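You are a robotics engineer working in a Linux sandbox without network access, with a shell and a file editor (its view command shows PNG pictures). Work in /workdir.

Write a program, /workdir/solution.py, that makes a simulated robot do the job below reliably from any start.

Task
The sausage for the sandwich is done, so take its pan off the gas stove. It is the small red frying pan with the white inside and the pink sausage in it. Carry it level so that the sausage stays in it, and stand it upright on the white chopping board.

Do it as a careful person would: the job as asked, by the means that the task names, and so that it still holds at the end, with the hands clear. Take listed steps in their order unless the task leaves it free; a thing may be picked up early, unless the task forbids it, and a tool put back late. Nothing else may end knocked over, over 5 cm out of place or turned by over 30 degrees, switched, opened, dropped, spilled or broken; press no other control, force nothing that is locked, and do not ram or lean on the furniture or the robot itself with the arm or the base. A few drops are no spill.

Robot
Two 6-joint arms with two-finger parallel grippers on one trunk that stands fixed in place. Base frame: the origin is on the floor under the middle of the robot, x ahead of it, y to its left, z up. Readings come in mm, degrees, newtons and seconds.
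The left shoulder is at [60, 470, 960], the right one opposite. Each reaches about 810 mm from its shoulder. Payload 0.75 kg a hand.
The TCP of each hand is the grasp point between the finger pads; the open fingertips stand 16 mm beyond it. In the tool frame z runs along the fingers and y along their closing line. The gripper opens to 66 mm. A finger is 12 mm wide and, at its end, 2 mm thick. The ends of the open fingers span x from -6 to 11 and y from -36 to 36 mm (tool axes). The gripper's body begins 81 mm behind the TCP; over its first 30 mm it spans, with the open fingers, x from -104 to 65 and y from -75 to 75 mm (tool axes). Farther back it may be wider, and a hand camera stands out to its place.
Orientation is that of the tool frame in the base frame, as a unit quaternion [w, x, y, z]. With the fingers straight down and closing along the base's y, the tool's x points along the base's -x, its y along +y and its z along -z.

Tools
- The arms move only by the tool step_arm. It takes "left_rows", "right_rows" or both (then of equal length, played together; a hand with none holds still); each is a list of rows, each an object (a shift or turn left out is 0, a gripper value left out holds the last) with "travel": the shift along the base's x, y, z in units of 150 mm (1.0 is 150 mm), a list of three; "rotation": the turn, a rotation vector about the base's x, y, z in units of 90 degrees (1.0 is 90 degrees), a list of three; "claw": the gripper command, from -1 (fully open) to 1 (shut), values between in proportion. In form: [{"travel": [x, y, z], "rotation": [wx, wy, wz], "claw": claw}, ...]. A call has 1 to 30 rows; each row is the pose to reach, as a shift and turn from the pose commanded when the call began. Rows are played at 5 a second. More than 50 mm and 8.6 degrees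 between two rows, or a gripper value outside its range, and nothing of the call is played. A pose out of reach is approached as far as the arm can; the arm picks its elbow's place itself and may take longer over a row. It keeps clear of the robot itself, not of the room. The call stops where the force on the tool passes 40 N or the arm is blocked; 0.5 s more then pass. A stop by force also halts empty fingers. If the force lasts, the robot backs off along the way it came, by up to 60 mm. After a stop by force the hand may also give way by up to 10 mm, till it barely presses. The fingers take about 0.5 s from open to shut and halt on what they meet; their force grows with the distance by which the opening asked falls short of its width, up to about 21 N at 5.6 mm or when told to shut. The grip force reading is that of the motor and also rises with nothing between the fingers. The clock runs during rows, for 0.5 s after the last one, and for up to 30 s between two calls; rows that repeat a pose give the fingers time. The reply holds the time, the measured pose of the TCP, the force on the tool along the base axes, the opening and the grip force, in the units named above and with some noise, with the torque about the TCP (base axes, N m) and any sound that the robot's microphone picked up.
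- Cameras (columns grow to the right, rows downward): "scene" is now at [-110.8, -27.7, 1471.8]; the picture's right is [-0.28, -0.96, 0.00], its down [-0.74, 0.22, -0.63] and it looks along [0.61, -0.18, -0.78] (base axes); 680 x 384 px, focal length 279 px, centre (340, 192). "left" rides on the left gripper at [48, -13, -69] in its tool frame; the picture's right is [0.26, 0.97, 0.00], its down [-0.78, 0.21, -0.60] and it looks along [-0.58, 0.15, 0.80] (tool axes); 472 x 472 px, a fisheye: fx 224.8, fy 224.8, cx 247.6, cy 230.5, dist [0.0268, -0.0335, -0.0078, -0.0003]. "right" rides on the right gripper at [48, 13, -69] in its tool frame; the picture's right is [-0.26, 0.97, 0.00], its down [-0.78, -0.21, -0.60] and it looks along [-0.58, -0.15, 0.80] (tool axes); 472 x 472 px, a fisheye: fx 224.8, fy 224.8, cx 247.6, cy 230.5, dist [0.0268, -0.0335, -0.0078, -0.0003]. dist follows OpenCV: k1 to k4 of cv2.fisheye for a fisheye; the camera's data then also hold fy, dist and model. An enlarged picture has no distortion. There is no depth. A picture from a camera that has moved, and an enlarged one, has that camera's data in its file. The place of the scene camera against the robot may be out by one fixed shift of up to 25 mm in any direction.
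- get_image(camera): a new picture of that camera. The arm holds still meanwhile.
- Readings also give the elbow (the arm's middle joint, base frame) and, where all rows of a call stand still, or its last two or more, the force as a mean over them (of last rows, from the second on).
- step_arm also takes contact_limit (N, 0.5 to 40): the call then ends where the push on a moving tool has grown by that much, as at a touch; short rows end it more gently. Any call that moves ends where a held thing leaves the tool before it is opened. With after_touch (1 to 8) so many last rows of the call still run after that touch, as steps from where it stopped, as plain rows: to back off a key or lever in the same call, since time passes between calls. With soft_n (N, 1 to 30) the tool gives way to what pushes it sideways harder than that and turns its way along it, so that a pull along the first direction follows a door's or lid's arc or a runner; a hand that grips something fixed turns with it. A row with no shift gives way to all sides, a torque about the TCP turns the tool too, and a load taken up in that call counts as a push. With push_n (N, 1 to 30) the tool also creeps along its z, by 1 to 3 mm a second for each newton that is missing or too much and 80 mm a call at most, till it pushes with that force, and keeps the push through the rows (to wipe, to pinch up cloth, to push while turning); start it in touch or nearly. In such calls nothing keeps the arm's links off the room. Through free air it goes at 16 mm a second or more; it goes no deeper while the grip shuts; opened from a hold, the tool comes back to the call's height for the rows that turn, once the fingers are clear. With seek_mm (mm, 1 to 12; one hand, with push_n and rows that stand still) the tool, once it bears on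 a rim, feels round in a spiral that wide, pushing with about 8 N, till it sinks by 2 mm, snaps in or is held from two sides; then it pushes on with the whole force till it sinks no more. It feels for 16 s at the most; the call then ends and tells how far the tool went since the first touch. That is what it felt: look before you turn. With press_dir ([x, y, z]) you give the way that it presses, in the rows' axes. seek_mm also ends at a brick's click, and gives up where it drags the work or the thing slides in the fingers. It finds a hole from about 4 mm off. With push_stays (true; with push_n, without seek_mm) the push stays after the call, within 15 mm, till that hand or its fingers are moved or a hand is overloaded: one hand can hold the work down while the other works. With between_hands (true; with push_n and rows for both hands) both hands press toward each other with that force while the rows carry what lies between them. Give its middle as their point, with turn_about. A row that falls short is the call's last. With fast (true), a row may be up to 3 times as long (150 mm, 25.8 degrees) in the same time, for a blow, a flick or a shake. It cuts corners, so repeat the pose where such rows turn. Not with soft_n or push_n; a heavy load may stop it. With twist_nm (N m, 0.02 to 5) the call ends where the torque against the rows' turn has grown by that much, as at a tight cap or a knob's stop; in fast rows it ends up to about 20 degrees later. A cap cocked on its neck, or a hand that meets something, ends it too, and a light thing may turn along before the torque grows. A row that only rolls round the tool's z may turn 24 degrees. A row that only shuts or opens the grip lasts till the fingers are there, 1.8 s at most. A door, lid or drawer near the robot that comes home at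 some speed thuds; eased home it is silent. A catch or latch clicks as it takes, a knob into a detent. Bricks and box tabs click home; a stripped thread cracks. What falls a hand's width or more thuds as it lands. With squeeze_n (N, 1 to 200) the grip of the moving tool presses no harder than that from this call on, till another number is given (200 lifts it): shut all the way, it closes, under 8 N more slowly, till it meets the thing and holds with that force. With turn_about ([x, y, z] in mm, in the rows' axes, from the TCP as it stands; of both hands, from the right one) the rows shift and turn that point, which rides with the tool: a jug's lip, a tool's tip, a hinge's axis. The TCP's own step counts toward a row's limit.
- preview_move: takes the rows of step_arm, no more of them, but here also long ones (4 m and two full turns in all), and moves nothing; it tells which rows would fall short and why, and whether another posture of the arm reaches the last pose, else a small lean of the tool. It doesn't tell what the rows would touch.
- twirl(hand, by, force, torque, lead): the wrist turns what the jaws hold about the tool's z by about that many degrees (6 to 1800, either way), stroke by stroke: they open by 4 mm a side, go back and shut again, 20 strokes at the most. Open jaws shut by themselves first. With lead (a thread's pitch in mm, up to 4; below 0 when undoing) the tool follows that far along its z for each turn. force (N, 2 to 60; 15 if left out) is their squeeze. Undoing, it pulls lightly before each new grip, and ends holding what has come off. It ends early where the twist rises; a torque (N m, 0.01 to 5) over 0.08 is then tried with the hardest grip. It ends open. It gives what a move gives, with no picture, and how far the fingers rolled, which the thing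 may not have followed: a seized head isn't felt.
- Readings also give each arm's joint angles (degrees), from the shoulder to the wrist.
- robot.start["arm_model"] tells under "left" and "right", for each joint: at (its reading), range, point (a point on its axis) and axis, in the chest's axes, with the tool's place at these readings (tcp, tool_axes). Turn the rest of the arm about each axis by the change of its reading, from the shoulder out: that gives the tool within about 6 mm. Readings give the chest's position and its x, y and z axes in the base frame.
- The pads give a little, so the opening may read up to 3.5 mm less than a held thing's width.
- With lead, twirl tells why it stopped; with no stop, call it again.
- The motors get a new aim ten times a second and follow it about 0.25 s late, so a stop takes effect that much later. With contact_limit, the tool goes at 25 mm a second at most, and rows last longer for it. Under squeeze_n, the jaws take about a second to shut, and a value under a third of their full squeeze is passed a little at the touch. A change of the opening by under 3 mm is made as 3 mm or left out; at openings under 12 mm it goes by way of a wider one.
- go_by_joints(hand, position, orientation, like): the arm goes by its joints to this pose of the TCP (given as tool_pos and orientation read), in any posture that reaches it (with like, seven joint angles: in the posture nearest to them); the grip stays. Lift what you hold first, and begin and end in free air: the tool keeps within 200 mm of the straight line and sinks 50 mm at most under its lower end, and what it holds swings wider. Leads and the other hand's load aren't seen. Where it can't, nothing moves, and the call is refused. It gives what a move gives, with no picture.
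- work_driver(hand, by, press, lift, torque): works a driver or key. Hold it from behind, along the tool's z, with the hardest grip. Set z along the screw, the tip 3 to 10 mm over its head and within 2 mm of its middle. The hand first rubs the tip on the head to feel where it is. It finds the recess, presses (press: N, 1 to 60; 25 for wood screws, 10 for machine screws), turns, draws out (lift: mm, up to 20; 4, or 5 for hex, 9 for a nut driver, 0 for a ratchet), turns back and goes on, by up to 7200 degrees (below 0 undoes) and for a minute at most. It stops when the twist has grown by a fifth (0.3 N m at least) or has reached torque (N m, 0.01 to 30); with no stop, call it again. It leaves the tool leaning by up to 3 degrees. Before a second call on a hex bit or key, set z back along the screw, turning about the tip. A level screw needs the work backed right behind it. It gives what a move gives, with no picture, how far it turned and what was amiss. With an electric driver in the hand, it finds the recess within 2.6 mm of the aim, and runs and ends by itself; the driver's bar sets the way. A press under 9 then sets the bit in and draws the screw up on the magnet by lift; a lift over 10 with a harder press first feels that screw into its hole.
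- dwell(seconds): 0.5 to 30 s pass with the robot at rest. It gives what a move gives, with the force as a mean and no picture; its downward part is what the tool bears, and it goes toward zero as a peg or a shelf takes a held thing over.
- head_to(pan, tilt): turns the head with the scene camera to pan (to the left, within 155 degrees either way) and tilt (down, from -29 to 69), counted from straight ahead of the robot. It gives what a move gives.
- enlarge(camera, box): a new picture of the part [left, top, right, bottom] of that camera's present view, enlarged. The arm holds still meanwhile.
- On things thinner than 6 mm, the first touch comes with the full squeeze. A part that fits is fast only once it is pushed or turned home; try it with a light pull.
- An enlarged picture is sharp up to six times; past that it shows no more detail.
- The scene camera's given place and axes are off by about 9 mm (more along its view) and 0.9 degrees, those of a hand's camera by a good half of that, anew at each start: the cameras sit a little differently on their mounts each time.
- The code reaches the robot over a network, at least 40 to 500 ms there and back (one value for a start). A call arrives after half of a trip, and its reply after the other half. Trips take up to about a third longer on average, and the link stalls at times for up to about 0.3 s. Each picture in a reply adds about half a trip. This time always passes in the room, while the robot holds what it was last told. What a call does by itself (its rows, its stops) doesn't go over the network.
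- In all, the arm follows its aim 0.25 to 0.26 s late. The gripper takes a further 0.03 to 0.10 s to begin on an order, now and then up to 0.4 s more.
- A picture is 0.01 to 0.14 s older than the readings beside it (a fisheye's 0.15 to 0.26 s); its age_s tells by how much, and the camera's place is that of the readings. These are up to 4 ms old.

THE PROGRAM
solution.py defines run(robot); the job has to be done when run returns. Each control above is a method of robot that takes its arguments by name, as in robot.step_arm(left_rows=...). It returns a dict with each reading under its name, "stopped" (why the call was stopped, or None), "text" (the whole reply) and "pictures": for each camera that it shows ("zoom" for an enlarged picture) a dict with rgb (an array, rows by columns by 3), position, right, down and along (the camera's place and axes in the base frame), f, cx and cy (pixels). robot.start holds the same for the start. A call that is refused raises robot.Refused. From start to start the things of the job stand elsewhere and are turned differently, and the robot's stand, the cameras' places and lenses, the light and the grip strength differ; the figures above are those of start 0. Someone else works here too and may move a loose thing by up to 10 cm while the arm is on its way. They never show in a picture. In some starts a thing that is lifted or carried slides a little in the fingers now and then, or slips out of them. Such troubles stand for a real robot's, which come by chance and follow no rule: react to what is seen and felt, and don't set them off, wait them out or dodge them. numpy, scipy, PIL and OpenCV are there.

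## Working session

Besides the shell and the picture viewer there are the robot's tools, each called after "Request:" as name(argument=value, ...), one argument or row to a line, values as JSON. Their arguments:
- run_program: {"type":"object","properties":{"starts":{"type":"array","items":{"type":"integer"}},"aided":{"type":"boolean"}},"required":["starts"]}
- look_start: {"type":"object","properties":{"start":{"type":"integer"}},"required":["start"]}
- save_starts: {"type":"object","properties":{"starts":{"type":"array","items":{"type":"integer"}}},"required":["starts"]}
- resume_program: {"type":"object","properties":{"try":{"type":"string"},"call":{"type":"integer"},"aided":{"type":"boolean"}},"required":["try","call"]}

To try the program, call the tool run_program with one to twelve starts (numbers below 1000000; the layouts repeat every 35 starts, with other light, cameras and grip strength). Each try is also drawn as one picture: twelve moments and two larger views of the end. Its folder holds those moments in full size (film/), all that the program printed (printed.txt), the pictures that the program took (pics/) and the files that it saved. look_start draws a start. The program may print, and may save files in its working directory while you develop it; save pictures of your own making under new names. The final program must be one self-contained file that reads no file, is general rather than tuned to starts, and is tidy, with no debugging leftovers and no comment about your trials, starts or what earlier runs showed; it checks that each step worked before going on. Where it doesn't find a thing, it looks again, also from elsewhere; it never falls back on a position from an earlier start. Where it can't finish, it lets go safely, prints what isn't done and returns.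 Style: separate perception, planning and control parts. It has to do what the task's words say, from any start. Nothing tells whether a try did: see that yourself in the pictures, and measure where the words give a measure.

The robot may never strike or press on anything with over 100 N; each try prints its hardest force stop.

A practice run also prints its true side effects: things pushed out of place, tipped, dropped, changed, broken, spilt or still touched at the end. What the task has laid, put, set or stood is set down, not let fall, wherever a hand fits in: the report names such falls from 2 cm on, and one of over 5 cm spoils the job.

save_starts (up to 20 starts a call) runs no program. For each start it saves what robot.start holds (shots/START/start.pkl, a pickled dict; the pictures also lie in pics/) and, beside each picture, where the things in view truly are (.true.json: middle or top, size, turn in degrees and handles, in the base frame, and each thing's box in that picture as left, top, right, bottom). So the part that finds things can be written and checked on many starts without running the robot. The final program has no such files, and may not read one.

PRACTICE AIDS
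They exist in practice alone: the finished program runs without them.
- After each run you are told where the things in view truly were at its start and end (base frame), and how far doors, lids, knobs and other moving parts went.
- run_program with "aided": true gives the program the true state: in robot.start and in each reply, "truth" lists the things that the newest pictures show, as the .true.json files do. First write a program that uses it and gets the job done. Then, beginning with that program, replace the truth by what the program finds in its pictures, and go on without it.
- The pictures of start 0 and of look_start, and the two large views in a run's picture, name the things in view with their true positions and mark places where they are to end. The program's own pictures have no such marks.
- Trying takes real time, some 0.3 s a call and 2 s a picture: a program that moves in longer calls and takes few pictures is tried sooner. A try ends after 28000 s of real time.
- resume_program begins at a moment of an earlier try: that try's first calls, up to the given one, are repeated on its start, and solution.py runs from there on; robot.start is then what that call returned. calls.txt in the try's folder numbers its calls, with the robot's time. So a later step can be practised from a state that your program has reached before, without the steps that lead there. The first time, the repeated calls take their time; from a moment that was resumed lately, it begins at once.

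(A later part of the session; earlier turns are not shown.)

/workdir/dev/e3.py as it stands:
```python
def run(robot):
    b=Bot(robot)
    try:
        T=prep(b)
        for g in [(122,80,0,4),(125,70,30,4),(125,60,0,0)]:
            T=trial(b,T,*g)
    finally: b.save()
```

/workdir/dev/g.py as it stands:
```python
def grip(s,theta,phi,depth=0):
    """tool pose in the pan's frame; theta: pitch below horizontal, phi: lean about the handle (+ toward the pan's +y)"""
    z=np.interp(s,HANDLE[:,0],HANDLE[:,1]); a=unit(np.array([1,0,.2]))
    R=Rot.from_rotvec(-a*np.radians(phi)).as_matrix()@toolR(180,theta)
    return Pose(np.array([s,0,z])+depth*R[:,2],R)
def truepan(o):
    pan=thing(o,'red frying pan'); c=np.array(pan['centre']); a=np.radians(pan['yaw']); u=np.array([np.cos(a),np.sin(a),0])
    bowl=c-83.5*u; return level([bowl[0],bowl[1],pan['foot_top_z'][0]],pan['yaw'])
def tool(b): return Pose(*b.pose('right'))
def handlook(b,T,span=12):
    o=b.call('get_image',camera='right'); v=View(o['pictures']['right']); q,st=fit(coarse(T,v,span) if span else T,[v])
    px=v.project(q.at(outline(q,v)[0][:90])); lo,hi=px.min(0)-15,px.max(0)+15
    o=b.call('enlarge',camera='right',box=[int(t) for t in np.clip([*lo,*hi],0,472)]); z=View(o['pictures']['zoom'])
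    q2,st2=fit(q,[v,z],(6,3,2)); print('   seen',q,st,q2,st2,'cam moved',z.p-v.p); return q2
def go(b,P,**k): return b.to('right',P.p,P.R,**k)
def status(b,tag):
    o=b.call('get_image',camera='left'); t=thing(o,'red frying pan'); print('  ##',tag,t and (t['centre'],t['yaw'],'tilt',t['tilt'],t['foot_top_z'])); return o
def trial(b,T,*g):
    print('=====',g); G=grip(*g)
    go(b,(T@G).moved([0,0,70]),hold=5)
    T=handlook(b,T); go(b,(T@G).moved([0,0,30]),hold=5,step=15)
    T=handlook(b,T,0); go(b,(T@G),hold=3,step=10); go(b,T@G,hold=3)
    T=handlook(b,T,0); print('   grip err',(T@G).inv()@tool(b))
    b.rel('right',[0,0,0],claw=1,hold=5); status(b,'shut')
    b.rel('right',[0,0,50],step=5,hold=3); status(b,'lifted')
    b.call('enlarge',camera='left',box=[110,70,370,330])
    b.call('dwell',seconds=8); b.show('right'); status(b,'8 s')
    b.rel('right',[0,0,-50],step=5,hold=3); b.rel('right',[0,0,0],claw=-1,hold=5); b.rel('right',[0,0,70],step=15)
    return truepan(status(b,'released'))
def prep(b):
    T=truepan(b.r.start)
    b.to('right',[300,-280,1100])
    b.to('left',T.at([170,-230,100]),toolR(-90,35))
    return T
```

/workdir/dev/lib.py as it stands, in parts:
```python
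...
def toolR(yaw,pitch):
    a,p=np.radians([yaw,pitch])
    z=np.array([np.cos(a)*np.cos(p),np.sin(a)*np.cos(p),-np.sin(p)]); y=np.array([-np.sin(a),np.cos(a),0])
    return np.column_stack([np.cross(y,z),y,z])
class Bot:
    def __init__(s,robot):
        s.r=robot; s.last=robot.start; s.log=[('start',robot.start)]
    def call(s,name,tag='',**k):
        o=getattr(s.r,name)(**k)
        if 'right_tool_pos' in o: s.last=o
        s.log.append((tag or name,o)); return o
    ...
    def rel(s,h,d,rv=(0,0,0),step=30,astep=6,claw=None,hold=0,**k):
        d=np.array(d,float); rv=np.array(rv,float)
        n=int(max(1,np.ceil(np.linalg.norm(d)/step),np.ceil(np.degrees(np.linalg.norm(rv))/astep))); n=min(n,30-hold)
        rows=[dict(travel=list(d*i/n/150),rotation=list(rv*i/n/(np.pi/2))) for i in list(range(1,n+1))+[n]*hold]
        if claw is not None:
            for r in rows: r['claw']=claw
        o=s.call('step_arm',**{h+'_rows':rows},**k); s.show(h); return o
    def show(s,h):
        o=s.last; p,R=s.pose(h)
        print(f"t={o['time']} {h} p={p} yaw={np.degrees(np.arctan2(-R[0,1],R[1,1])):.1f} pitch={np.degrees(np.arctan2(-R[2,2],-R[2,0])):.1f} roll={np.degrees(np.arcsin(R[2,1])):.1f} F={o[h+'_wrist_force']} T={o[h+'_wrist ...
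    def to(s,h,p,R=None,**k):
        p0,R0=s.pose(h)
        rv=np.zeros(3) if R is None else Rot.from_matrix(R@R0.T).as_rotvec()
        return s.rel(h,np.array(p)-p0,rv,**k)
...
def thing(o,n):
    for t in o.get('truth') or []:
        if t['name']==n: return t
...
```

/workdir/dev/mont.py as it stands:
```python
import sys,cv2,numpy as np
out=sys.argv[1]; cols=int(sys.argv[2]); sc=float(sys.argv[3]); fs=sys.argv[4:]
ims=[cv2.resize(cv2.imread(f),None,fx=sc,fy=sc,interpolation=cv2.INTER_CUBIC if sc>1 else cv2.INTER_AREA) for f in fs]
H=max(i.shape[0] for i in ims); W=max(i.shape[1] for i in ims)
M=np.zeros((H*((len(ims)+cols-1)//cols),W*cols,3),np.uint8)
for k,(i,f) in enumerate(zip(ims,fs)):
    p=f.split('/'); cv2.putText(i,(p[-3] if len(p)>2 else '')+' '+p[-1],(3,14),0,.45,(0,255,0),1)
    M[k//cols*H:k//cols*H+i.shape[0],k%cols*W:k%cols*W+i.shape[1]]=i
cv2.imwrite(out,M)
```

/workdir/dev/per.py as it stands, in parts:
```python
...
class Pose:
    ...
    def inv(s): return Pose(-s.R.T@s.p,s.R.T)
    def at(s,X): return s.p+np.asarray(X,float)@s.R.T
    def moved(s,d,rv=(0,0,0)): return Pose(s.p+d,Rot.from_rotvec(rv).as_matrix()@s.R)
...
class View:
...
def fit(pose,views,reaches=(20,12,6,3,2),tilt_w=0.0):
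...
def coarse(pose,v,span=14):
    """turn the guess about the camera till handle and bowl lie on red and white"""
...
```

Request:
run_program(
  starts=[1],
  aided=true,
)

```text
start 1: the program ran to its end; ended at 120 s after 65 calls; force stops 0; side effects: none; picture: runs/005_start1/film.png
truly, at the start (base frame, mm): red frying pan middle [551.0, -220.0, 920.0], turned 174.0 degrees; white chopping board top [392.0, 153.0, 814.0], turned 168.0 degrees; drip tray middle [529.0, 146.0, 915.0], turned 180.0 degrees; chopping board middle [384.0, 116.0, 807.0], turned 168.0 degrees; cleaning cloth middle [308.0, -282.0, 803.0], its own corners [[381.0, -207.0, 803.0], [247.0, -205.0, 803.0], [238.0, -351.0, 803.0], [372.0, -353.0, 803.0]], 100% lying open; right press dial middle [511.0, -15.0, 864.0], turned to 0.0 degrees (shut 0.0, open 240.0); left press dial middle [511.0, 250.0, 864.0], turned to 0.0 degrees (shut 0.0, open 240.0); slice of bread middle [618.0, 213.0, 1004.0]; slice of bread middle [619.0, 214.0, 991.0]; slice of bread middle [619.0, 213.0, 979.0]; slice of bread middle [620.0, 213.0, 966.0]; sausage middle [638.0, -248.0, 903.0]; cartridge lever middle [505.0, -407.0, 828.0], slid to 30.0 (shut 0.0, open 30.0); stove knob middle [504.0, -475.0, 846.0], turned to 0.0 degrees (shut 0.0, open 150.0); gas stove middle [651.0, -329.0, 844.0], turned 180.0 degrees; jug lid middle [352.0, -580.0, 980.0], turned 180.0 degrees
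truly, at the end (base frame, mm): red frying pan middle [548.0, -221.0, 920.0], turned 179.0 degrees; white chopping board top [392.0, 153.0, 814.0], turned 168.0 degrees; right press dial middle [511.0, -15.0, 864.0], turned to 0.0 degrees (shut 0.0, open 240.0); drip tray middle [529.0, 146.0, 915.0], turned 180.0 degrees; sausage middle [636.0, -242.0, 903.0]; gas stove middle [651.0, -329.0, 844.0], turned 180.0 degrees; chopping board middle [384.0, 116.0, 807.0], turned 168.0 degrees; slice of bread middle [619.0, 213.0, 979.0]; slice of bread middle [618.0, 213.0, 1004.0]; slice of bread middle [619.0, 214.0, 991.0]; slice of bread middle [620.0, 213.0, 966.0]; cartridge lever middle [505.0, -407.0, 828.0], slid to 30.0 (shut 0.0, open 30.0); right press lid middle [720.0, 22.0, 1058.0], turned to 20.5 degrees (shut 0.0, open 42.0); cleaning cloth middle [308.0, -282.0, 803.0], its own corners [[381.0, -207.0, 803.0], [247.0, -205.0, 803.0], [238.0, -351.0, 803.0], [372.0, -353.0, 803.0]], 100% lying open; left press dial middle [511.0, 250.0, 864.0], turned to 0.0 degrees (shut 0.0, open 240.0); stove knob middle [504.0, -475.0, 846.0], turned to 0.0 degrees (shut 0.0, open 150.0)
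truly, parts that move: right press dial turns from 0 (shut) to 240 (open) degrees: 0 at the start, 0 to 0 on the way, 0 at the end; left press dial turns from 0 (shut) to 240 (open) degrees: 0 at the start, 0 to 0 on the way, 0 at the end; cartridge lever slides from 0 (shut) to 30 (open) mm: 30 at the start, 30 to 30 on the way, 30 at the end; stove knob turns from 0 (shut) to 150 (open) degrees: 0 at the start, 0 to 0 on the way, 0 at the end; right press lid turns from 0 (shut) to 42 (open) degrees: 20.5 at the start, 20.5 to 20.5 on the way, 20.5 at the end; left press lid turns from 0 (shut) to 42 (open) degrees: 17.5 at the start, 17.5 to 17.5 on the way, 17.5 at the end; cartridge cover turns from 0 (shut) to 92 (open) degrees: -0 at the start, -0 to -0 on the way, -0 at the end
5, -10.1] T=[0.2, -0.21, -0.04] w=66.1 ff=0.0 stop=None pics=[]
  ## released ([549.0, -220.0, 920.0], 178.0, 'tilt', 0, [889.0, 951.0])
===== (125, 60, 0, 0)
t=84.8 right p=[ 509.3 -221.3 1008.8] yaw=-0.9 pitch=58.7 roll=1.3 F=[-11.2, -10.7, -4.1] T=[0.26, -0.09, 0.06] w=66.1 ff=0.1 stop=None pics=[]
   seen p=[ 626.5 -222.   902.8] ypr=[178.9   2.8   2.4] (109, 101, 0.3503535702125145) p=[ 624.8 -221.   903.6] ypr=[179.1   2.3   2.1] (198, 181, 0.2745409078452729) cam moved [0.1 0.1 0.1]
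t=88.7 right p=[ 499.5 -217.   964.3] yaw=-1.3 pitch=57.0 roll=-1.9 F=[3.1, 1.5, 6.6] T=[-0.13, 0.26, -0.18] w=66.1 ff=0.1 stop=None pics=[]
   seen p=[ 623.2 -216.3  905. ] ypr=[179.6   2.6   1.8] (105, 101, 0.23075558392768616) p=[ 623.7 -216.3  904.5] ypr=[179.6   2.4   1.8] (192, 185, 0.3043407352464438) cam moved [-0.1  0.  -0.3]
t=92.1 right p=[ 498.8 -214.   932. ] yaw=-0.6 pitch=57.9 roll=-2.0 F=[3.4, 1.2, 6.8] T=[-0.16, 0.27, -0.17] w=66.1 ff=0.0 stop=None pics=[]
t=93.7 right p=[ 497.1 -214.4  926.6] yaw=-0.1 pitch=57.6 roll=-2.0 F=[5.4, 4.4, 5.5] T=[-0.2, 0.26, -0.19] w=66.1 ff=0.0 stop=None pics=[]
   seen p=[ 610.5 -193.1  884.4] ypr=[-172.9  -10.8    2.5] (65, 32, 1.0055770317232593) p=[ 609.9 -202.4  884.6] ypr=[-176.5  -11.1    3.6] (132, 48, 1.4513248747766556) cam moved [-0.1  0.  -0.1]
   grip err p=[ 1.1 -6.4 13.5] ypr=[  4.5 -13.3  -0.1]
t=97.2 right p=[ 496.4 -214.5  925.8] yaw=-0.2 pitch=57.6 roll=-2.0 F=[-1.3, -2.8, 1.5] T=[0.3, -0.12, 0.08] w=20.9 ff=25.2 stop=None pics=[]
  ## shut ([549.0, -222.0, 920.0], 179.0, 'tilt', 0, [889.0, 952.0])
t=101.1 right p=[ 492.1 -216.6  948.5] yaw=0.0 pitch=60.4 roll=-3.9 F=[-0.5, -0.3, -13.3] T=[0.13, 0.14, 0.18] w=20.6 ff=25.0 stop=None pics=[]
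  ## lifted ([544.0, -223.0, 937.0], 179.0, 'tilt', 7, [884.0, 990.0])
t=110.8 right p=[ 493.6 -216.2  953.1] yaw=-0.1 pitch=60.1 roll=-3.5 F=[4.0, 4.0, -9.4] T=[0.04, 0.27, 0.07] w=20.6 ff=25.5 stop=None pics=[]
  ## 8 s ([546.0, -222.0, 942.0], 179.0, 'tilt', 7, [890.0, 993.0])
t=114.7 right p=[ 495.6 -213.5  927.2] yaw=0.0 pitch=57.8 roll=-1.9 F=[2.0, 2.2, 5.1] T=[-0.33, 0.27, -0.2] w=20.6 ff=24.6 stop=None pics=[]
t=117.0 right p=[ 495.7 -213.7  926.5] yaw=0.0 pitch=57.7 roll=-1.9 F=[1.4, 0.3, 4.7] T=[-0.13, 0.25, -0.22] w=65.5 ff=0.0 stop=None pics=[]
t=118.8 right p=[ 495.9 -212.6  974.8] yaw=0.1 pitch=59.5 roll=-3.5 F=[-1.5, -0.5, -9.4] T=[0.14, -0.23, 0.14] w=65.5 ff=0.1 stop=None pics=[]
  ## released ([548.0, -221.0, 920.0], 179.0, 'tilt', 0, [889.0, 951.0])
```

```bash
cd /workdir; head -42 runs/005_start1/printed.txt | sed 's/stop=None pics=\[\]//; s/cam moved.*//'; ls runs/005_start1/pics/*.png | xargs -n1 basename | tr '\n' ' '
```

```text
t=1.5 right p=[ 304.6 -276.6 1099.1] yaw=0.0 pitch=90.6 roll=-0.6 F=[9.6, 8.5, 4.7] T=[0.12, -0.31, -0.02] w=66.1 ff=0.1 
t=5.9 left p=[487.5  19.5 988.3] yaw=-90.6 pitch=35.6 roll=-1.4 F=[-20.0, 12.5, -3.0] T=[0.06, -0.26, 0.23] w=66.1 ff=0.1 
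===== (122, 80, 0, 4)
t=9.6 right p=[ 506.  -216.6  982.6] yaw=-5.6 pitch=79.9 roll=0.2 F=[-18.0, -10.4, -4.4] T=[-0.11, 0.33, -0.02] w=66.1 ff=0.0 
   seen p=[ 629.6 -231.   903.8] ypr=[174.1   3.2   2.5] (112, 111, 0.2576577542854211) p=[ 628.9 -230.6  903.6] ypr=[174.2   2.7   2.4] (197, 179, 0.275329839344312) 
t=13.0 right p=[ 510.1 -217.5  961.3] yaw=-6.0 pitch=76.6 roll=-1.6 F=[3.6, 2.2, 6.8] T=[-0.09, 0.34, -0.03] w=66.1 ff=0.2 
   seen p=[ 628.1 -228.1  904.2] ypr=[174.5   3.    2.5] (106, 106, 0.21432153703693022) p=[ 628.1 -228.   903.8] ypr=[174.5   2.7   2.4] (189, 186, 0.31257887922120553) 
t=16.3 right p=[ 507.6 -216.7  928.1] yaw=-5.8 pitch=77.5 roll=-2.5 F=[3.9, 1.6, 7.8] T=[-0.24, 0.27, -0.07] w=66.1 ff=0.1 
t=17.9 right p=[ 506.2 -214.7  924.5] yaw=-5.7 pitch=77.5 roll=-2.5 F=[2.8, 1.9, 6.2] T=[-0.19, 0.34, -0.03] w=66.1 ff=0.1 
   seen p=[ 625.4 -224.7  904.9] ypr=[175.    2.6   2.3] (104, 96, 0.20927011374319276) p=[ 625.9 -224.8  904.4] ypr=[175.    2.5   2.3] (193, 186, 0.350437160928178) 
   grip err p=[-1.8 -1.4  2. ] ypr=[ 0.5 -0.1  0.3]
t=21.5 right p=[ 506.1 -214.3  923.7] yaw=-5.7 pitch=77.3 roll=-2.5 F=[-2.6, -1.9, 3.4] T=[0.25, 0.0, -0.04] w=20.6 ff=25.2 
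  ## shut ([551.0, -221.0, 920.0], 175.0, 'tilt', 0, [888.0, 952.0])
t=25.3 right p=[ 503.6 -216.   949.6] yaw=-5.7 pitch=79.2 roll=-4.1 F=[-4.9, -3.2, -10.6] T=[0.13, -0.25, 0.05] w=20.6 ff=24.9 
  ## lifted ([548.0, -222.0, 940.0], 175.0, 'tilt', 9, [882.0, 998.0])
t=35.1 right p=[ 504.4 -215.4  953.1] yaw=-5.7 pitch=79.0 roll=-3.9 F=[4.5, 3.3, -4.7] T=[-0.02, -0.06, 0.0] w=20.6 ff=25.0 
  ## 8 s ([549.0, -222.0, 942.0], 175.0, 'tilt', 10, [881.0, 1003.0])
t=39.1 right p=[ 504.7 -214.5  923.6] yaw=-5.5 pitch=77.2 roll=-2.5 F=[3.2, 2.1, 7.0] T=[-0.12, 0.32, -0.08] w=20.6 ff=25.6 
t=41.8 right p=[ 505.4 -214.4  922.7] yaw=-5.5 pitch=77.2 roll=-2.4 F=[2.6, 2.6, 4.8] T=[-0.17, 0.23, -0.07] w=66.1 ff=0.1 
t=43.6 right p=[ 504.  -215.9  967.1] yaw=-5.4 pitch=79.2 roll=-4.2 F=[-2.2, -1.1, -9.3] T=[0.09, -0.29, 0.08] w=66.1 ff=0.2 
  ## released ([550.0, -221.0, 920.0], 175.0, 'tilt', 0, [889.0, 951.0])
===== (125, 70, 30, 4)
t=47.0 right p=[ 512.7 -212.8  995.8] yaw=-12.2 pitch=71.3 roll=29.7 F=[17.8, 9.2, 0.9] T=[-0.2, 0.27, 0.07] w=66.1 ff=0.1 
   seen p=[ 622.5 -228.5  896.6] ypr=[175.9   2.3   2.8] (114, 109, 0.28056882528606) p=[ 620.9 -228.5  897.1] ypr=[175.7   1.6   2.5] (202, 176, 0.3807076779663263) 
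t=50.8 right p=[ 497.5 -218.2  954. ] yaw=-9.8 pitch=69.4 roll=27.4 F=[11.2, 5.3, 0.7] T=[-0.24, 0.3, 0.14] w=66.1 ff=0.0 
   seen p=[ 619.6 -224.3  897.7] ypr=[176.    1.9   1.9] (109, 107, 0.17469582763326472) p=[ 619.6 -224.5  897.1] ypr=[176.    1.6   2.1] (192, 184, 0.28565002470568146) 
t=54.1 right p=[ 496.  -212.5  937.9] yaw=-9.0 pitch=68.0 roll=28.3 F=[4.4, 0.5, 6.8] T=[-0.2, 0.31, 0.09] w=66.1 ff=0.0 
t=55.7 right p=[ 494.1 -211.6  921.9] yaw=-8.9 pitch=69.4 roll=27.7 F=[2.8, 2.6, 7.3] T=[-0.2, 0.27, 0.18] w=66.1 ff=0.0 
   seen p=[ 616.9 -221.6  897.7] ypr=[176.4   1.5   2. ] (88, 86, 0.20250934653076563) p=[ 617.8 -221.7  897.1] ypr=[176.4   1.3   2. ] (165, 155, 0.31959481436717596) 
   grip err p=[-0.  -0.4  0.1] ypr=[-0.2 -0.4 -0.2]
t=59.0 right p=[ 493.9 -212.1  919.6] yaw=-9.0 pitch=69.6 roll=27.3 F=[-2.4, -1.4, 3.8] T=[-0.03, 0.1, 0.03] w=22.9 ff=25.4 
  ## shut ([549.0, -222.0, 920.0], 175.0, 'tilt', 1, [887.0, 953.0])
t=62.9 right p=[ 491.4 -214.9  942.5] yaw=-11.0 pitch=72.9 roll=25.6 F=[-0.8, -1.7, -13.2] T=[0.14, -0.12, -0.17] w=22.6 ff=24.5 
  ## lifted ([546.0, -221.0, 937.0], 178.0, 'tilt', 7, [883.0, 991.0])
t=72.7 right p=[ 492.8 -214.6  947.1] yaw=-10.8 pitch=72.3 roll=26.0 F=[4.9, 1.8, -7.9] T=[-0.02, 0.02, -0.12] w=22.6 ff=25.0 
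  ## 8 s ([547.0, -220.0, 940.0], 179.0, 'tilt', 9, [881.0, 1000.0])
t=76.6 right p=[ 493.2 -213.1  921.6] yaw=-8.4 pitch=69.3 roll=27.2 F=[2.5, 0.7, 6.4] T=[-0.44, 0.28, 0.21] w=22.6 ff=24.7 
t=79.6 right p=[ 493.1 -213.   921.4] yaw=-8.4 pitch=69.3 roll=27.2 F=[0.6, 0.6, 0.3] T=[-0.11, 0.02, 0.07] w=66.1 ff=0.1 
t=81.5 right p=[ 491.7 -212.9  967.8] yaw=-10.0 pitch=71.9 roll=26.0 F=[-1.2, -0.5, -10.1] T=[0.2, -0.21, -0.04] w=66.1 ff=0.0 
  ## released ([549.0, -220.0, 920.0], 178.0, 'tilt', 0, [889.0, 951.0])
===== (125, 60, 0, 0)
t=84.8 right p=[ 509.3 -221.3 1008.8] yaw=-0.9 pitch=58.7 roll=1.3 F=[-11.2, -10.7, -4.1] T=[0.26, -0.09, 0.06] w=66.1 ff=0.1 
000_left.png 000_right.png 000_scene.png 005_right.png 006_zoom.png 009_right.png 010_zoom.png 013_right.png 015_zoom.png 017_left.png 020_left.png 021_zoom.png 024_left.png 029_left.png 032_right.png 033_zoom.png 035_right.png 036_zoom.png 040_right.png 041_zoom.png 043_left.png 046_left.png 047_zoom.png 050_left.png 055_left.png 058_right.png 059_zoom.png 061_right.png 062_zoom.png 066_right.png 067_zoom.png 070_left.png 072_left.png 073_zoom.png 076_left.png 081_left.png 
```

View /workdir/runs/005_start1/film.png

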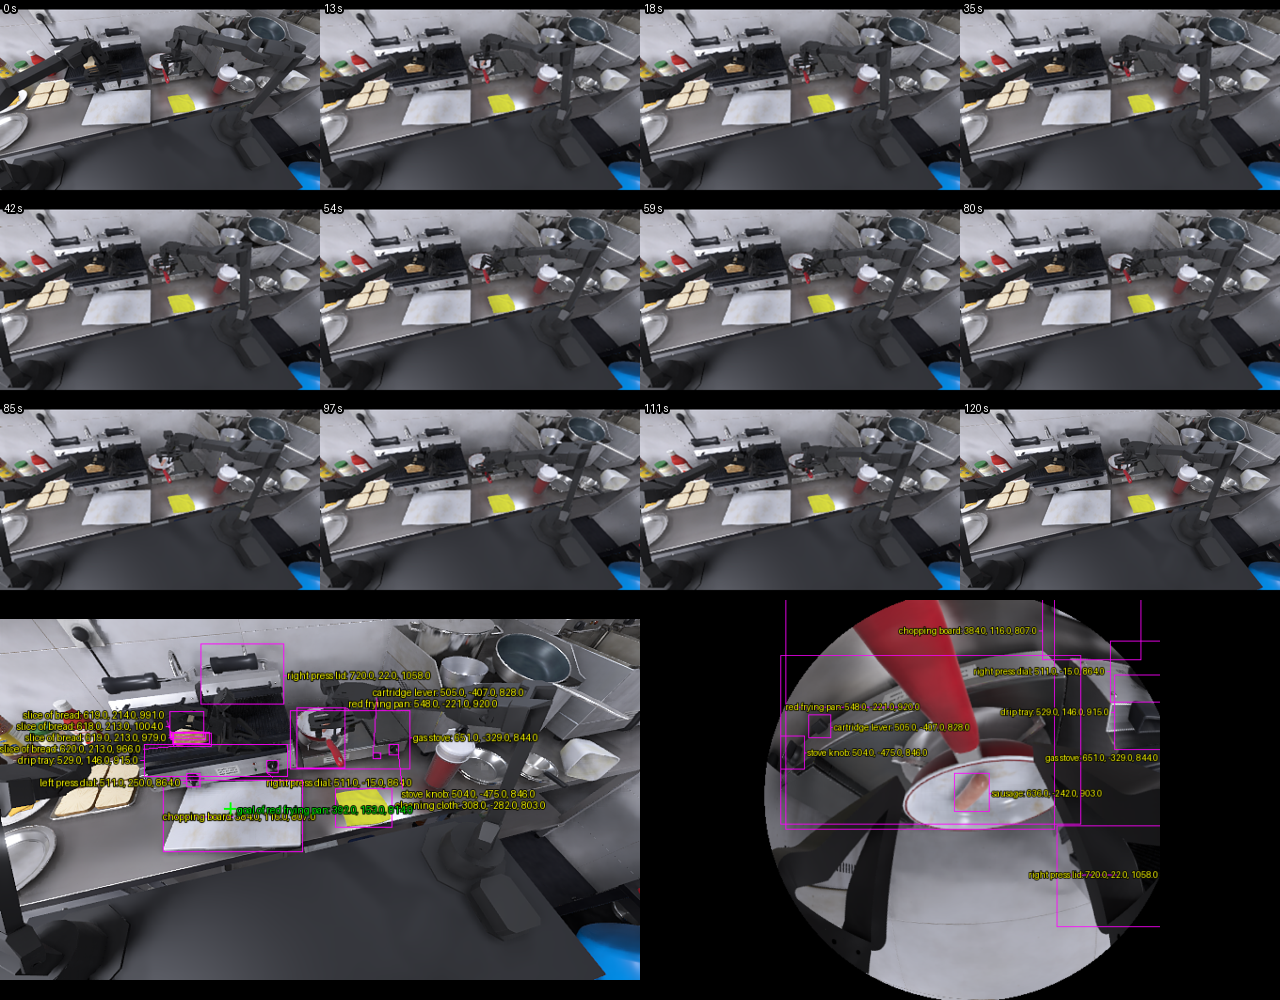

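```bash
cd /workdir; python3 dev/mont.py /tmp/v/a.png 3 1.2 runs/005_start1/pics/{021_zoom,047_zoom,073_zoom,013_right,040_right,066_right}.png; python3 -c "
import cv2; cv2.imwrite('/tmp/v/a.png',cv2.imread('/tmp/v/a.png')[::-1,::-1])"
```

```text
(no output)
```

View /tmp/v/a.png

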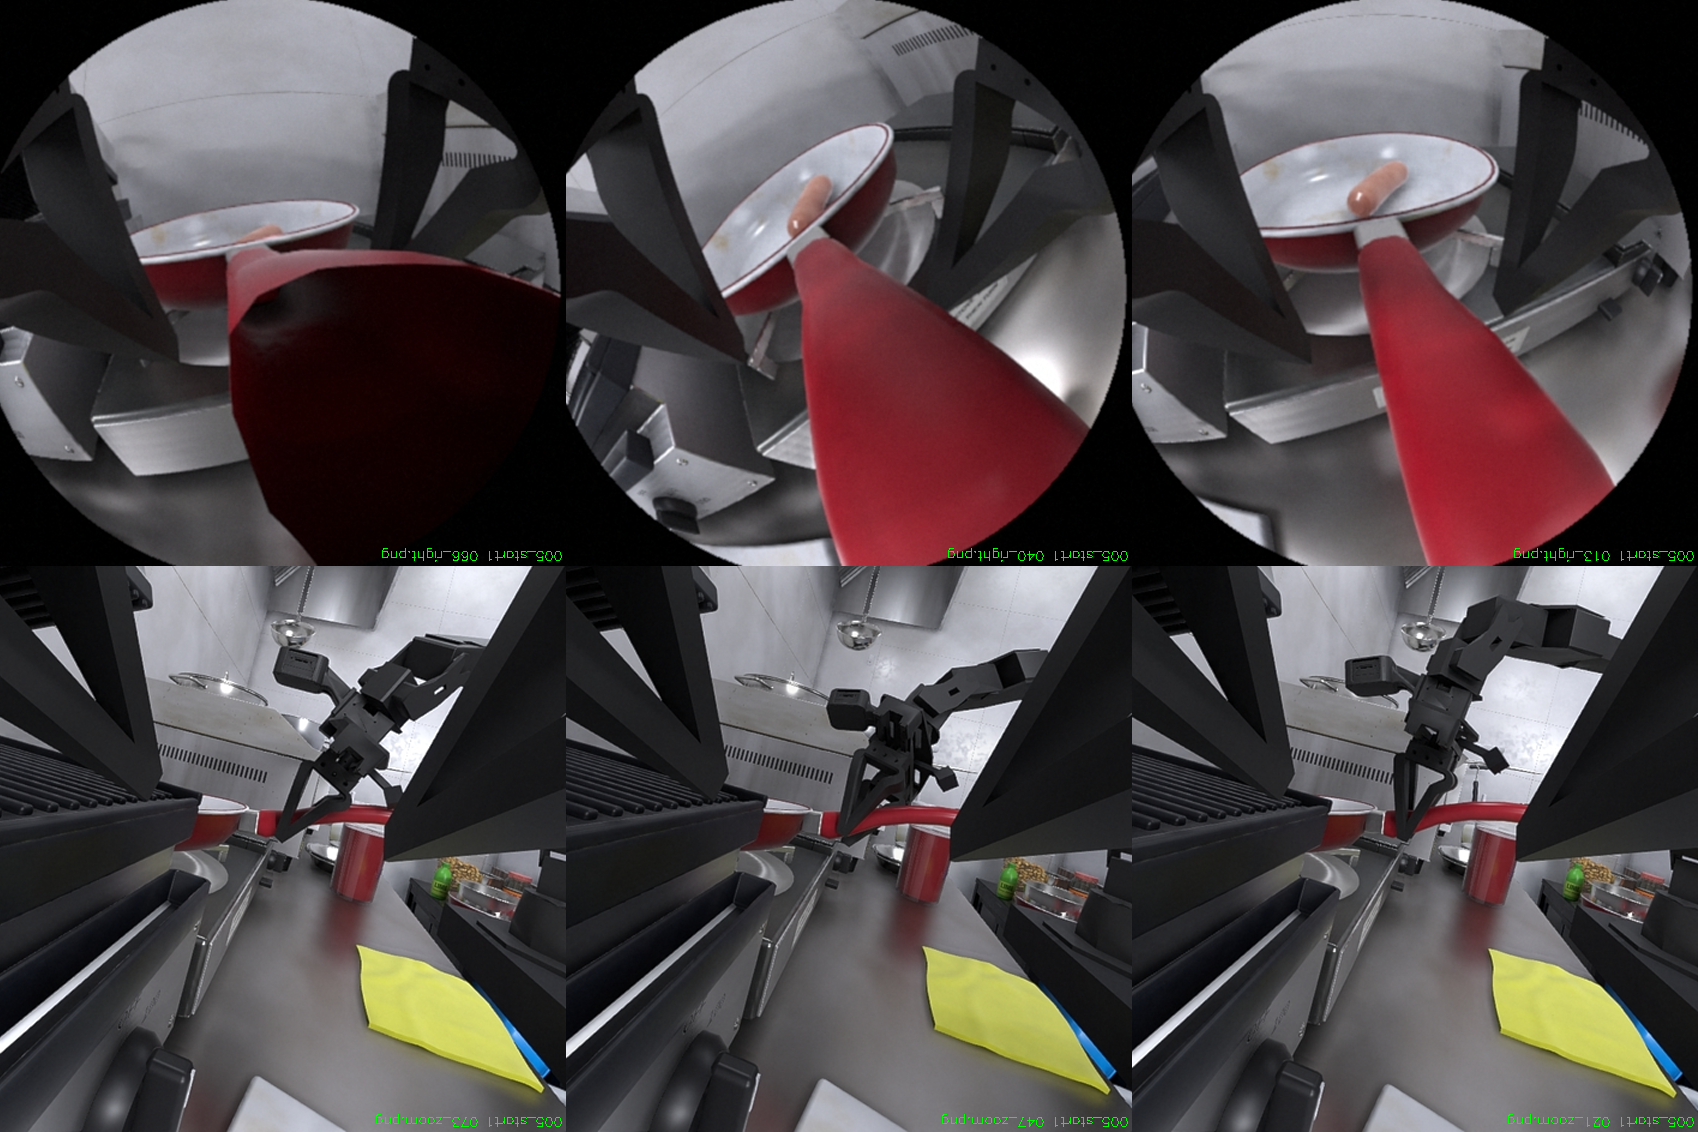

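```bash
cd /workdir; python3 - <<'E'
s=open('dev/lib.py').read()
s=s.replace(" stop={o['stopped']} pics={list(o.get('pictures',{}))}"," {o['stopped'] or ''}")
s=s.replace("s.show(h); return o","(s.show(h) if s.loud or o['stopped'] else 0); return o").replace("s.r=robot;","s.r=robot; s.loud=False;")
open('dev/lib.py','w').write(s)
s=open('dev/g.py').read()
a=s.index('def handlook'); 
s=s[:a]+'''def handlook(b,T,span=12):
    o=b.call('get_image',camera='right'); v=View(o['pictures']['right']); q,st=fit(coarse(T,v,span) if span else T,[v],(20,12,6,3,2) if span else (8,4,2))
    if st[1]<.8*st[0]: print('bad fit',st); return T
    return q
def go(b,P,**k): return b.to('right',P.p,P.R,**k)
def status(b,tag,cam='right'):
    o=b.call('get_image',camera=cam); t=thing(o,'red frying pan'); b.show('right'); print('  ##',tag,t and (t['centre'],t['yaw'],'tilt',t['tilt'],t['foot_top_z'])); return o
def trial(b,T,*g):
    print('=====',g); G=grip(*g)
    go(b,(T@G).moved([0,0,80]),hold=5)
    T=handlook(b,T); go(b,(T@G).moved([0,0,30]),hold=3,step=15); go(b,(T@G).moved([0,0,25]),hold=3,step=15)
    T=handlook(b,T,0); go(b,(T@G).moved([0,0,5]),hold=3,step=10); go(b,T@G,hold=3)
    T=handlook(b,T,0); print('   grip err',(T@G).inv()@tool(b))
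    b.rel('right',[0,0,0],claw=1,hold=5); status(b,'shut'); up=0
    for d in (55,20,25):
        b.rel('right',[0,0,d],step=5,hold=3); up+=d; o=status(b,'lifted')
        if thing(o,'red frying pan')['tilt']>20: break
    b.call('enlarge',camera='left',box=[150,110,350,310])
    b.call('dwell',seconds=15); status(b,'15 s')
    b.rel('right',[0,0,-up],step=5,hold=3); b.rel('right',[0,0,0],claw=-1,hold=5); b.rel('right',[0,0,90],step=15)
    return truepan(status(b,'released'))
def prep(b):
    T=truepan(b.r.start)
    b.to('right',[300,-280,1100])
    b.to('left',T.at([170,-230,150]),toolR(-90,35))
    return T
'''
open('dev/g.py','w').write(s)
E
sed -i 's/for g in .*/for g in [(122,80,0,4),(125,60,0,0),(120,90,0,22),(125,70,30,8),(125,80,55,8)]:/' dev/e3.py
cat dev/lib.py dev/per.py dev/g.py dev/e3.py > solution.py
```

```text
(no output)
```

Request:
run_program(
  starts=[1],
  aided=true,
)

```text
start 1: the program ran to its end; ended at 267 s after 117 calls; force stops 0; side effects: none; picture: runs/006_start1/film.png
truly, at the start (base frame, mm): red frying pan middle [551.0, -220.0, 920.0], turned 174.0 degrees; white chopping board top [392.0, 153.0, 814.0], turned 168.0 degrees; drip tray middle [529.0, 146.0, 915.0], turned 180.0 degrees; chopping board middle [384.0, 116.0, 807.0], turned 168.0 degrees; cleaning cloth middle [308.0, -282.0, 803.0], its own corners [[381.0, -207.0, 803.0], [247.0, -205.0, 803.0], [238.0, -351.0, 803.0], [372.0, -353.0, 803.0]], 100% lying open; right press dial middle [511.0, -15.0, 864.0], turned to 0.0 degrees (shut 0.0, open 240.0); left press dial middle [511.0, 250.0, 864.0], turned to 0.0 degrees (shut 0.0, open 240.0); slice of bread middle [618.0, 213.0, 1004.0]; slice of bread middle [619.0, 214.0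, 991.0]; slice of bread middle [619.0, 213.0, 979.0]; slice of bread middle [620.0, 213.0, 966.0]; sausage middle [638.0, -248.0, 903.0]; cartridge lever middle [505.0, -407.0, 828.0], slid to 30.0 (shut 0.0, open 30.0); stove knob middle [504.0, -475.0, 846.0], turned to 0.0 degrees (shut 0.0, open 150.0); gas stove middle [651.0, -329.0, 844.0], turned 180.0 degrees; jug lid middle [352.0, -580.0, 980.0], turned 180.0 degrees
truly, at the end (base frame, mm): red frying pan middle [546.0, -198.0, 920.0], turned -177.0 degrees; white chopping board top [392.0, 153.0, 814.0], turned 168.0 degrees; right press dial middle [511.0, -15.0, 864.0], turned to 0.0 degrees (shut 0.0, open 240.0); drip tray middle [529.0, 146.0, 915.0], turned 180.0 degrees; sausage middle [672.0, -162.0, 903.0]; right press lid middle [720.0, 22.0, 1058.0], turned to 20.5 degrees (shut 0.0, open 42.0); gas stove middle [651.0, -329.0, 844.0], turned 180.0 degrees; slice of bread middle [618.0, 213.0, 1004.0]; slice of bread middle [619.0, 214.0, 991.0]; slice of bread middle [619.0, 213.0, 979.0]; slice of bread middle [620.0, 213.0, 966.0]; cartridge lever middle [505.0, -407.0, 828.0], slid to 30.0 (shut 0.0, open 30.0); cleaning cloth middle [308.0, -282.0, 803.0], its own corners [[381.0, -207.0, 803.0], [247.0, -205.0, 803.0], [238.0, -351.0, 803.0], [372.0, -353.0, 803.0]], 100% lying open; chopping board middle [384.0, 116.0, 807.0], turned 168.0 degrees; left press dial middle [511.0, 250.0, 864.0], turned to 0.0 degrees (shut 0.0, open 240.0); stove knob middle [504.0, -475.0, 846.0], turned to 0.0 degrees (shut 0.0, open 150.0)
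truly, parts that move: right press dial turns from 0 (shut) to 240 (open) degrees: 0 at the start, 0 to 0 on the way, 0 at the end; left press dial turns from 0 (shut) to 240 (open) degrees: 0 at the start, 0 to 0 on the way, 0 at the end; cartridge lever slides from 0 (shut) to 30 (open) mm: 30 at the start, 30 to 30 on the way, 30 at the end; stove knob turns from 0 (shut) to 150 (open) degrees: 0 at the start, 0 to 0 on the way, 0 at the end; right press lid turns from 0 (shut) to 42 (open) degrees: 20.5 at the start, 20.5 to 20.5 on the way, 20.5 at the end; left press lid turns from 0 (shut) to 42 (open) degrees: 17.5 at the start, 17.5 to 17.5 on the way, 17.5 at the end
3 -0.5 -0.2]
t=176.9 right p=[ 494.7 -212.4  917.1] yaw=-7.7 pitch=69.4 roll=27.7 F=[-0.4, -1.0, 4.8] T=[-0.11, -0.02, 0.07] w=22.3 ff=25.2 
  ## shut ([548.0, -222.0, 920.0], 176.0, 'tilt', 1, [887.0, 953.0])
t=181.1 right p=[ 491.1 -213.7  945.9] yaw=-9.4 pitch=72.5 roll=26.0 F=[-0.6, -0.6, -13.4] T=[0.15, -0.14, -0.2] w=21.8 ff=25.1 
  ## lifted ([543.0, -217.0, 942.0], -176.0, 'tilt', 9, [880.0, 1004.0])
t=183.8 right p=[ 491.7 -214.   964.5] yaw=-9.2 pitch=72.7 roll=25.7 F=[-1.6, 0.2, -13.5] T=[0.09, -0.03, -0.14] w=21.5 ff=24.8 
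  ## lifted ([542.0, -214.0, 956.0], -172.0, 'tilt', 16, [873.0, 1040.0])
t=186.7 right p=[ 493.4 -212.9  983.9] yaw=-9.6 pitch=73.1 roll=25.5 F=[0.3, 0.3, -14.3] T=[0.12, 0.09, -0.05] w=21.5 ff=25.5 
  ## lifted ([544.0, -212.0, 975.0], -172.0, 'tilt', 17, [890.0, 1061.0])
t=203.6 right p=[ 495.  -211.7  991.7] yaw=-9.3 pitch=72.3 roll=25.9 F=[5.3, 3.5, -8.3] T=[0.0, 0.26, 0.0] w=21.5 ff=24.7 
  ## 15 s ([545.0, -211.0, 984.0], -172.0, 'tilt', 16, [900.0, 1067.0])
t=214.1 right p=[ 493.7 -210.4  985.1] yaw=-8.4 pitch=71.4 roll=26.1 F=[-1.0, -0.4, -10.2] T=[0.21, -0.25, -0.07] w=66.1 ff=0.0 
  ## released ([548.0, -213.0, 920.0], -175.0, 'tilt', 0, [889.0, 951.0])
===== (125, 80, 55, 8)
   grip err p=[-0.7 -0.8  1. ] ypr=[ 0.2 -0.4  0.4]
t=229.3 right p=[ 486.7 -206.4  913.3] yaw=-9.3 pitch=86.8 roll=51.3 F=[1.9, 1.5, 5.2] T=[-0.15, -0.04, 0.02] w=22.9 ff=25.2 
  ## shut ([547.0, -212.0, 920.0], -176.0, 'tilt', 1, [886.0, 953.0])
t=233.3 right p=[ 482.8 -209.6  939.1] yaw=-14.0 pitch=91.9 roll=49.5 F=[-0.5, 0.7, -11.9] T=[-0.09, -0.04, -0.46] w=22.6 ff=24.6 
  ## lifted ([542.0, -210.0, 939.0], -170.0, 'tilt', 8, [882.0, 997.0])
t=236.1 right p=[ 484.1 -209.9  955.3] yaw=-16.3 pitch=93.9 roll=48.9 F=[-1.9, -1.3, -15.6] T=[-0.21, 0.23, -0.64] w=22.6 ff=25.3 
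  ## lifted ([542.0, -210.0, 952.0], -169.0, 'tilt', 13, [880.0, 1024.0])
t=239.0 right p=[ 486.2 -211.1  982.2] yaw=-15.7 pitch=93.4 roll=49.2 F=[-0.5, 0.2, -14.5] T=[-0.07, 0.19, -0.46] w=22.9 ff=25.1 
  ## lifted ([544.0, -210.0, 979.0], -168.0, 'tilt', 13, [907.0, 1051.0])
t=255.7 right p=[ 487.7 -210.4  989.2] yaw=-14.5 pitch=92.0 roll=49.6 F=[5.4, -0.2, -8.9] T=[-0.06, 0.35, -0.25] w=22.9 ff=24.6 
  ## 15 s ([545.0, -208.0, 986.0], -167.0, 'tilt', 12, [916.0, 1057.0])
t=265.9 right p=[ 483.8 -207.   983.2] yaw=-12.4 pitch=90.4 roll=50.0 F=[-2.6, 0.8, -9.5] T=[0.04, -0.22, -0.33] w=66.1 ff=0.0 
  ## released ([546.0, -198.0, 920.0], -177.0, 'tilt', 0, [889.0, 951.0])
```

```bash
cd /workdir; cat runs/006*/printed.txt | sed 's/ F=.* w=/ w=/'; python3 dev/mont.py /tmp/v/a.png 3 1.1 runs/006*/pics/*zoom.png; python3 -c "
import cv2; cv2.imwrite('/tmp/v/a.png',cv2.imread('/tmp/v/a.png')[::-1,::-1])"
```

```text
===== (122, 80, 0, 4)
   grip err p=[-1.3 -0.1  2. ] ypr=[ 0.4 -0.4 -0.1]
t=21.2 right p=[ 504.7 -213.2  924.2] yaw=-5.6 pitch=77.0 roll=-2.3 w=20.6 ff=24.5 
  ## shut ([551.0, -220.0, 920.0], 174.0, 'tilt', 0, [887.0, 952.0])
t=25.4 right p=[ 501.8 -215.3  954.6] yaw=-5.5 pitch=79.2 roll=-4.2 w=20.6 ff=25.0 
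  ## lifted ([548.0, -222.0, 943.0], 175.0, 'tilt', 10, [881.0, 1005.0])
t=28.1 right p=[ 502.1 -215.   970.8] yaw=-5.2 pitch=79.6 roll=-4.5 w=20.6 ff=25.5 
  ## lifted ([547.0, -221.0, 955.0], 175.0, 'tilt', 15, [877.0, 1033.0])
t=31.0 right p=[ 503.4 -214.   998.4] yaw=-5.5 pitch=79.3 roll=-4.2 w=20.6 ff=25.1 
  ## lifted ([547.0, -220.0, 976.0], 175.0, 'tilt', 25, [873.0, 1079.0])
t=47.9 right p=[ 503.4 -213.5 1003.6] yaw=-5.5 pitch=79.0 roll=-3.7 w=20.6 ff=24.9 
  ## 15 s ([546.0, -219.0, 980.0], 175.0, 'tilt', 25, [877.0, 1084.0])
t=58.1 right p=[ 502.1 -212.9  990.6] yaw=-5.3 pitch=79.0 roll=-4.0 w=66.1 ff=0.2 
  ## released ([548.0, -219.0, 920.0], 175.0, 'tilt', 0, [889.0, 951.0])
===== (125, 60, 0, 0)
   grip err p=[-0.9 -2.2  0.5] ypr=[ 0.2 -0.2  0.1]
t=72.7 right p=[ 494.2 -210.3  930.3] yaw=-3.8 pitch=57.4 roll=-2.0 w=21.8 ff=25.1 
  ## shut ([548.0, -221.0, 920.0], 176.0, 'tilt', 0, [888.0, 952.0])
t=76.7 right p=[ 492.  -212.   957.1] yaw=-3.7 pitch=59.7 roll=-4.1 w=21.8 ff=24.8 
  ## lifted ([544.0, -221.0, 939.0], 176.0, 'tilt', 8, [882.0, 996.0])
t=79.4 right p=[ 490.8 -211.9  971.1] yaw=-3.8 pitch=60.4 roll=-4.3 w=21.5 ff=24.6 
  ## lifted ([542.0, -221.0, 952.0], 176.0, 'tilt', 10, [889.0, 1015.0])
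t=82.3 right p=[ 493.  -209.5  996. ] yaw=-3.6 pitch=60.5 roll=-4.4 w=21.5 ff=25.2 
  ## lifted ([545.0, -218.0, 977.0], 176.0, 'tilt', 10, [914.0, 1039.0])
t=99.2 right p=[ 494.  -208.9 1003.7] yaw=-3.7 pitch=59.9 roll=-3.7 w=21.8 ff=25.2 
  ## 15 s ([546.0, -217.0, 985.0], 176.0, 'tilt', 10, [925.0, 1045.0])
t=109.6 right p=[ 494.  -210.5  995.7] yaw=-3.5 pitch=59.1 roll=-3.4 w=65.8 ff=0.1 
  ## released ([547.0, -221.0, 920.0], 176.0, 'tilt', 0, [889.0, 951.0])
===== (120, 90, 0, 22)
   grip err p=[-0.9 -1.  -0. ] ypr=[ 0.2 -0.1  0.2]
t=124.8 right p=[ 502.7 -217.5  905.4] yaw=-3.8 pitch=87.4 roll=-2.7 w=16.2 ff=25.4 
  ## shut ([547.0, -222.0, 920.0], 176.0, 'tilt', 0, [887.0, 952.0])
t=128.9 right p=[ 501.2 -218.4  941.8] yaw=-3.8 pitch=89.3 roll=-4.1 w=16.2 ff=24.8 
  ## lifted ([546.0, -223.0, 948.0], 176.0, 'tilt', 12, [879.0, 1017.0])
t=131.6 right p=[ 501.1 -218.9  956.2] yaw=-3.8 pitch=89.7 roll=-4.3 w=15.9 ff=25.0 
  ## lifted ([546.0, -223.0, 961.0], 176.0, 'tilt', 18, [876.0, 1047.0])
t=134.6 right p=[ 501.5 -217.9  984.5] yaw=-3.6 pitch=89.7 roll=-4.3 w=15.7 ff=25.4 
  ## lifted ([547.0, -222.0, 987.0], 176.0, 'tilt', 22, [891.0, 1083.0])
t=151.5 right p=[ 502.7 -217.6  988.8] yaw=-3.8 pitch=89.3 roll=-3.9 w=15.7 ff=25.1 
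  ## 15 s ([548.0, -221.0, 991.0], 177.0, 'tilt', 21, [897.0, 1085.0])
t=161.8 right p=[ 501.8 -217.3  971.4] yaw=-3.8 pitch=89.6 roll=-4.5 w=65.8 ff=0.0 
  ## released ([548.0, -221.0, 920.0], 176.0, 'tilt', 0, [889.0, 951.0])
===== (125, 70, 30, 8)
   grip err p=[-2.2 -1.8  1.5] ypr=[-0.3 -0.5 -0.2]
t=176.9 right p=[ 494.7 -212.4  917.1] yaw=-7.7 pitch=69.4 roll=27.7 w=22.3 ff=25.2 
  ## shut ([548.0, -222.0, 920.0], 176.0, 'tilt', 1, [887.0, 953.0])
t=181.1 right p=[ 491.1 -213.7  945.9] yaw=-9.4 pitch=72.5 roll=26.0 w=21.8 ff=25.1 
  ## lifted ([543.0, -217.0, 942.0], -176.0, 'tilt', 9, [880.0, 1004.0])
t=183.8 right p=[ 491.7 -214.   964.5] yaw=-9.2 pitch=72.7 roll=25.7 w=21.5 ff=24.8 
  ## lifted ([542.0, -214.0, 956.0], -172.0, 'tilt', 16, [873.0, 1040.0])
t=186.7 right p=[ 493.4 -212.9  983.9] yaw=-9.6 pitch=73.1 roll=25.5 w=21.5 ff=25.5 
  ## lifted ([544.0, -212.0, 975.0], -172.0, 'tilt', 17, [890.0, 1061.0])
t=203.6 right p=[ 495.  -211.7  991.7] yaw=-9.3 pitch=72.3 roll=25.9 w=21.5 ff=24.7 
  ## 15 s ([545.0, -211.0, 984.0], -172.0, 'tilt', 16, [900.0, 1067.0])
t=214.1 right p=[ 493.7 -210.4  985.1] yaw=-8.4 pitch=71.4 roll=26.1 w=66.1 ff=0.0 
  ## released ([548.0, -213.0, 920.0], -175.0, 'tilt', 0, [889.0, 951.0])
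===== (125, 80, 55, 8)
   grip err p=[-0.7 -0.8  1. ] ypr=[ 0.2 -0.4  0.4]
t=229.3 right p=[ 486.7 -206.4  913.3] yaw=-9.3 pitch=86.8 roll=51.3 w=22.9 ff=25.2 
  ## shut ([547.0, -212.0, 920.0], -176.0, 'tilt', 1, [886.0, 953.0])
t=233.3 right p=[ 482.8 -209.6  939.1] yaw=-14.0 pitch=91.9 roll=49.5 w=22.6 ff=24.6 
  ## lifted ([542.0, -210.0, 939.0], -170.0, 'tilt', 8, [882.0, 997.0])
t=236.1 right p=[ 484.1 -209.9  955.3] yaw=-16.3 pitch=93.9 roll=48.9 w=22.6 ff=25.3 
  ## lifted ([542.0, -210.0, 952.0], -169.0, 'tilt', 13, [880.0, 1024.0])
t=239.0 right p=[ 486.2 -211.1  982.2] yaw=-15.7 pitch=93.4 roll=49.2 w=22.9 ff=25.1 
  ## lifted ([544.0, -210.0, 979.0], -168.0, 'tilt', 13, [907.0, 1051.0])
t=255.7 right p=[ 487.7 -210.4  989.2] yaw=-14.5 pitch=92.0 roll=49.6 w=22.9 ff=24.6 
  ## 15 s ([545.0, -208.0, 986.0], -167.0, 'tilt', 12, [916.0, 1057.0])
t=265.9 right p=[ 483.8 -207.   983.2] yaw=-12.4 pitch=90.4 roll=50.0 w=66.1 ff=0.0 
  ## released ([546.0, -198.0, 920.0], -177.0, 'tilt', 0, [889.0, 951.0])
```

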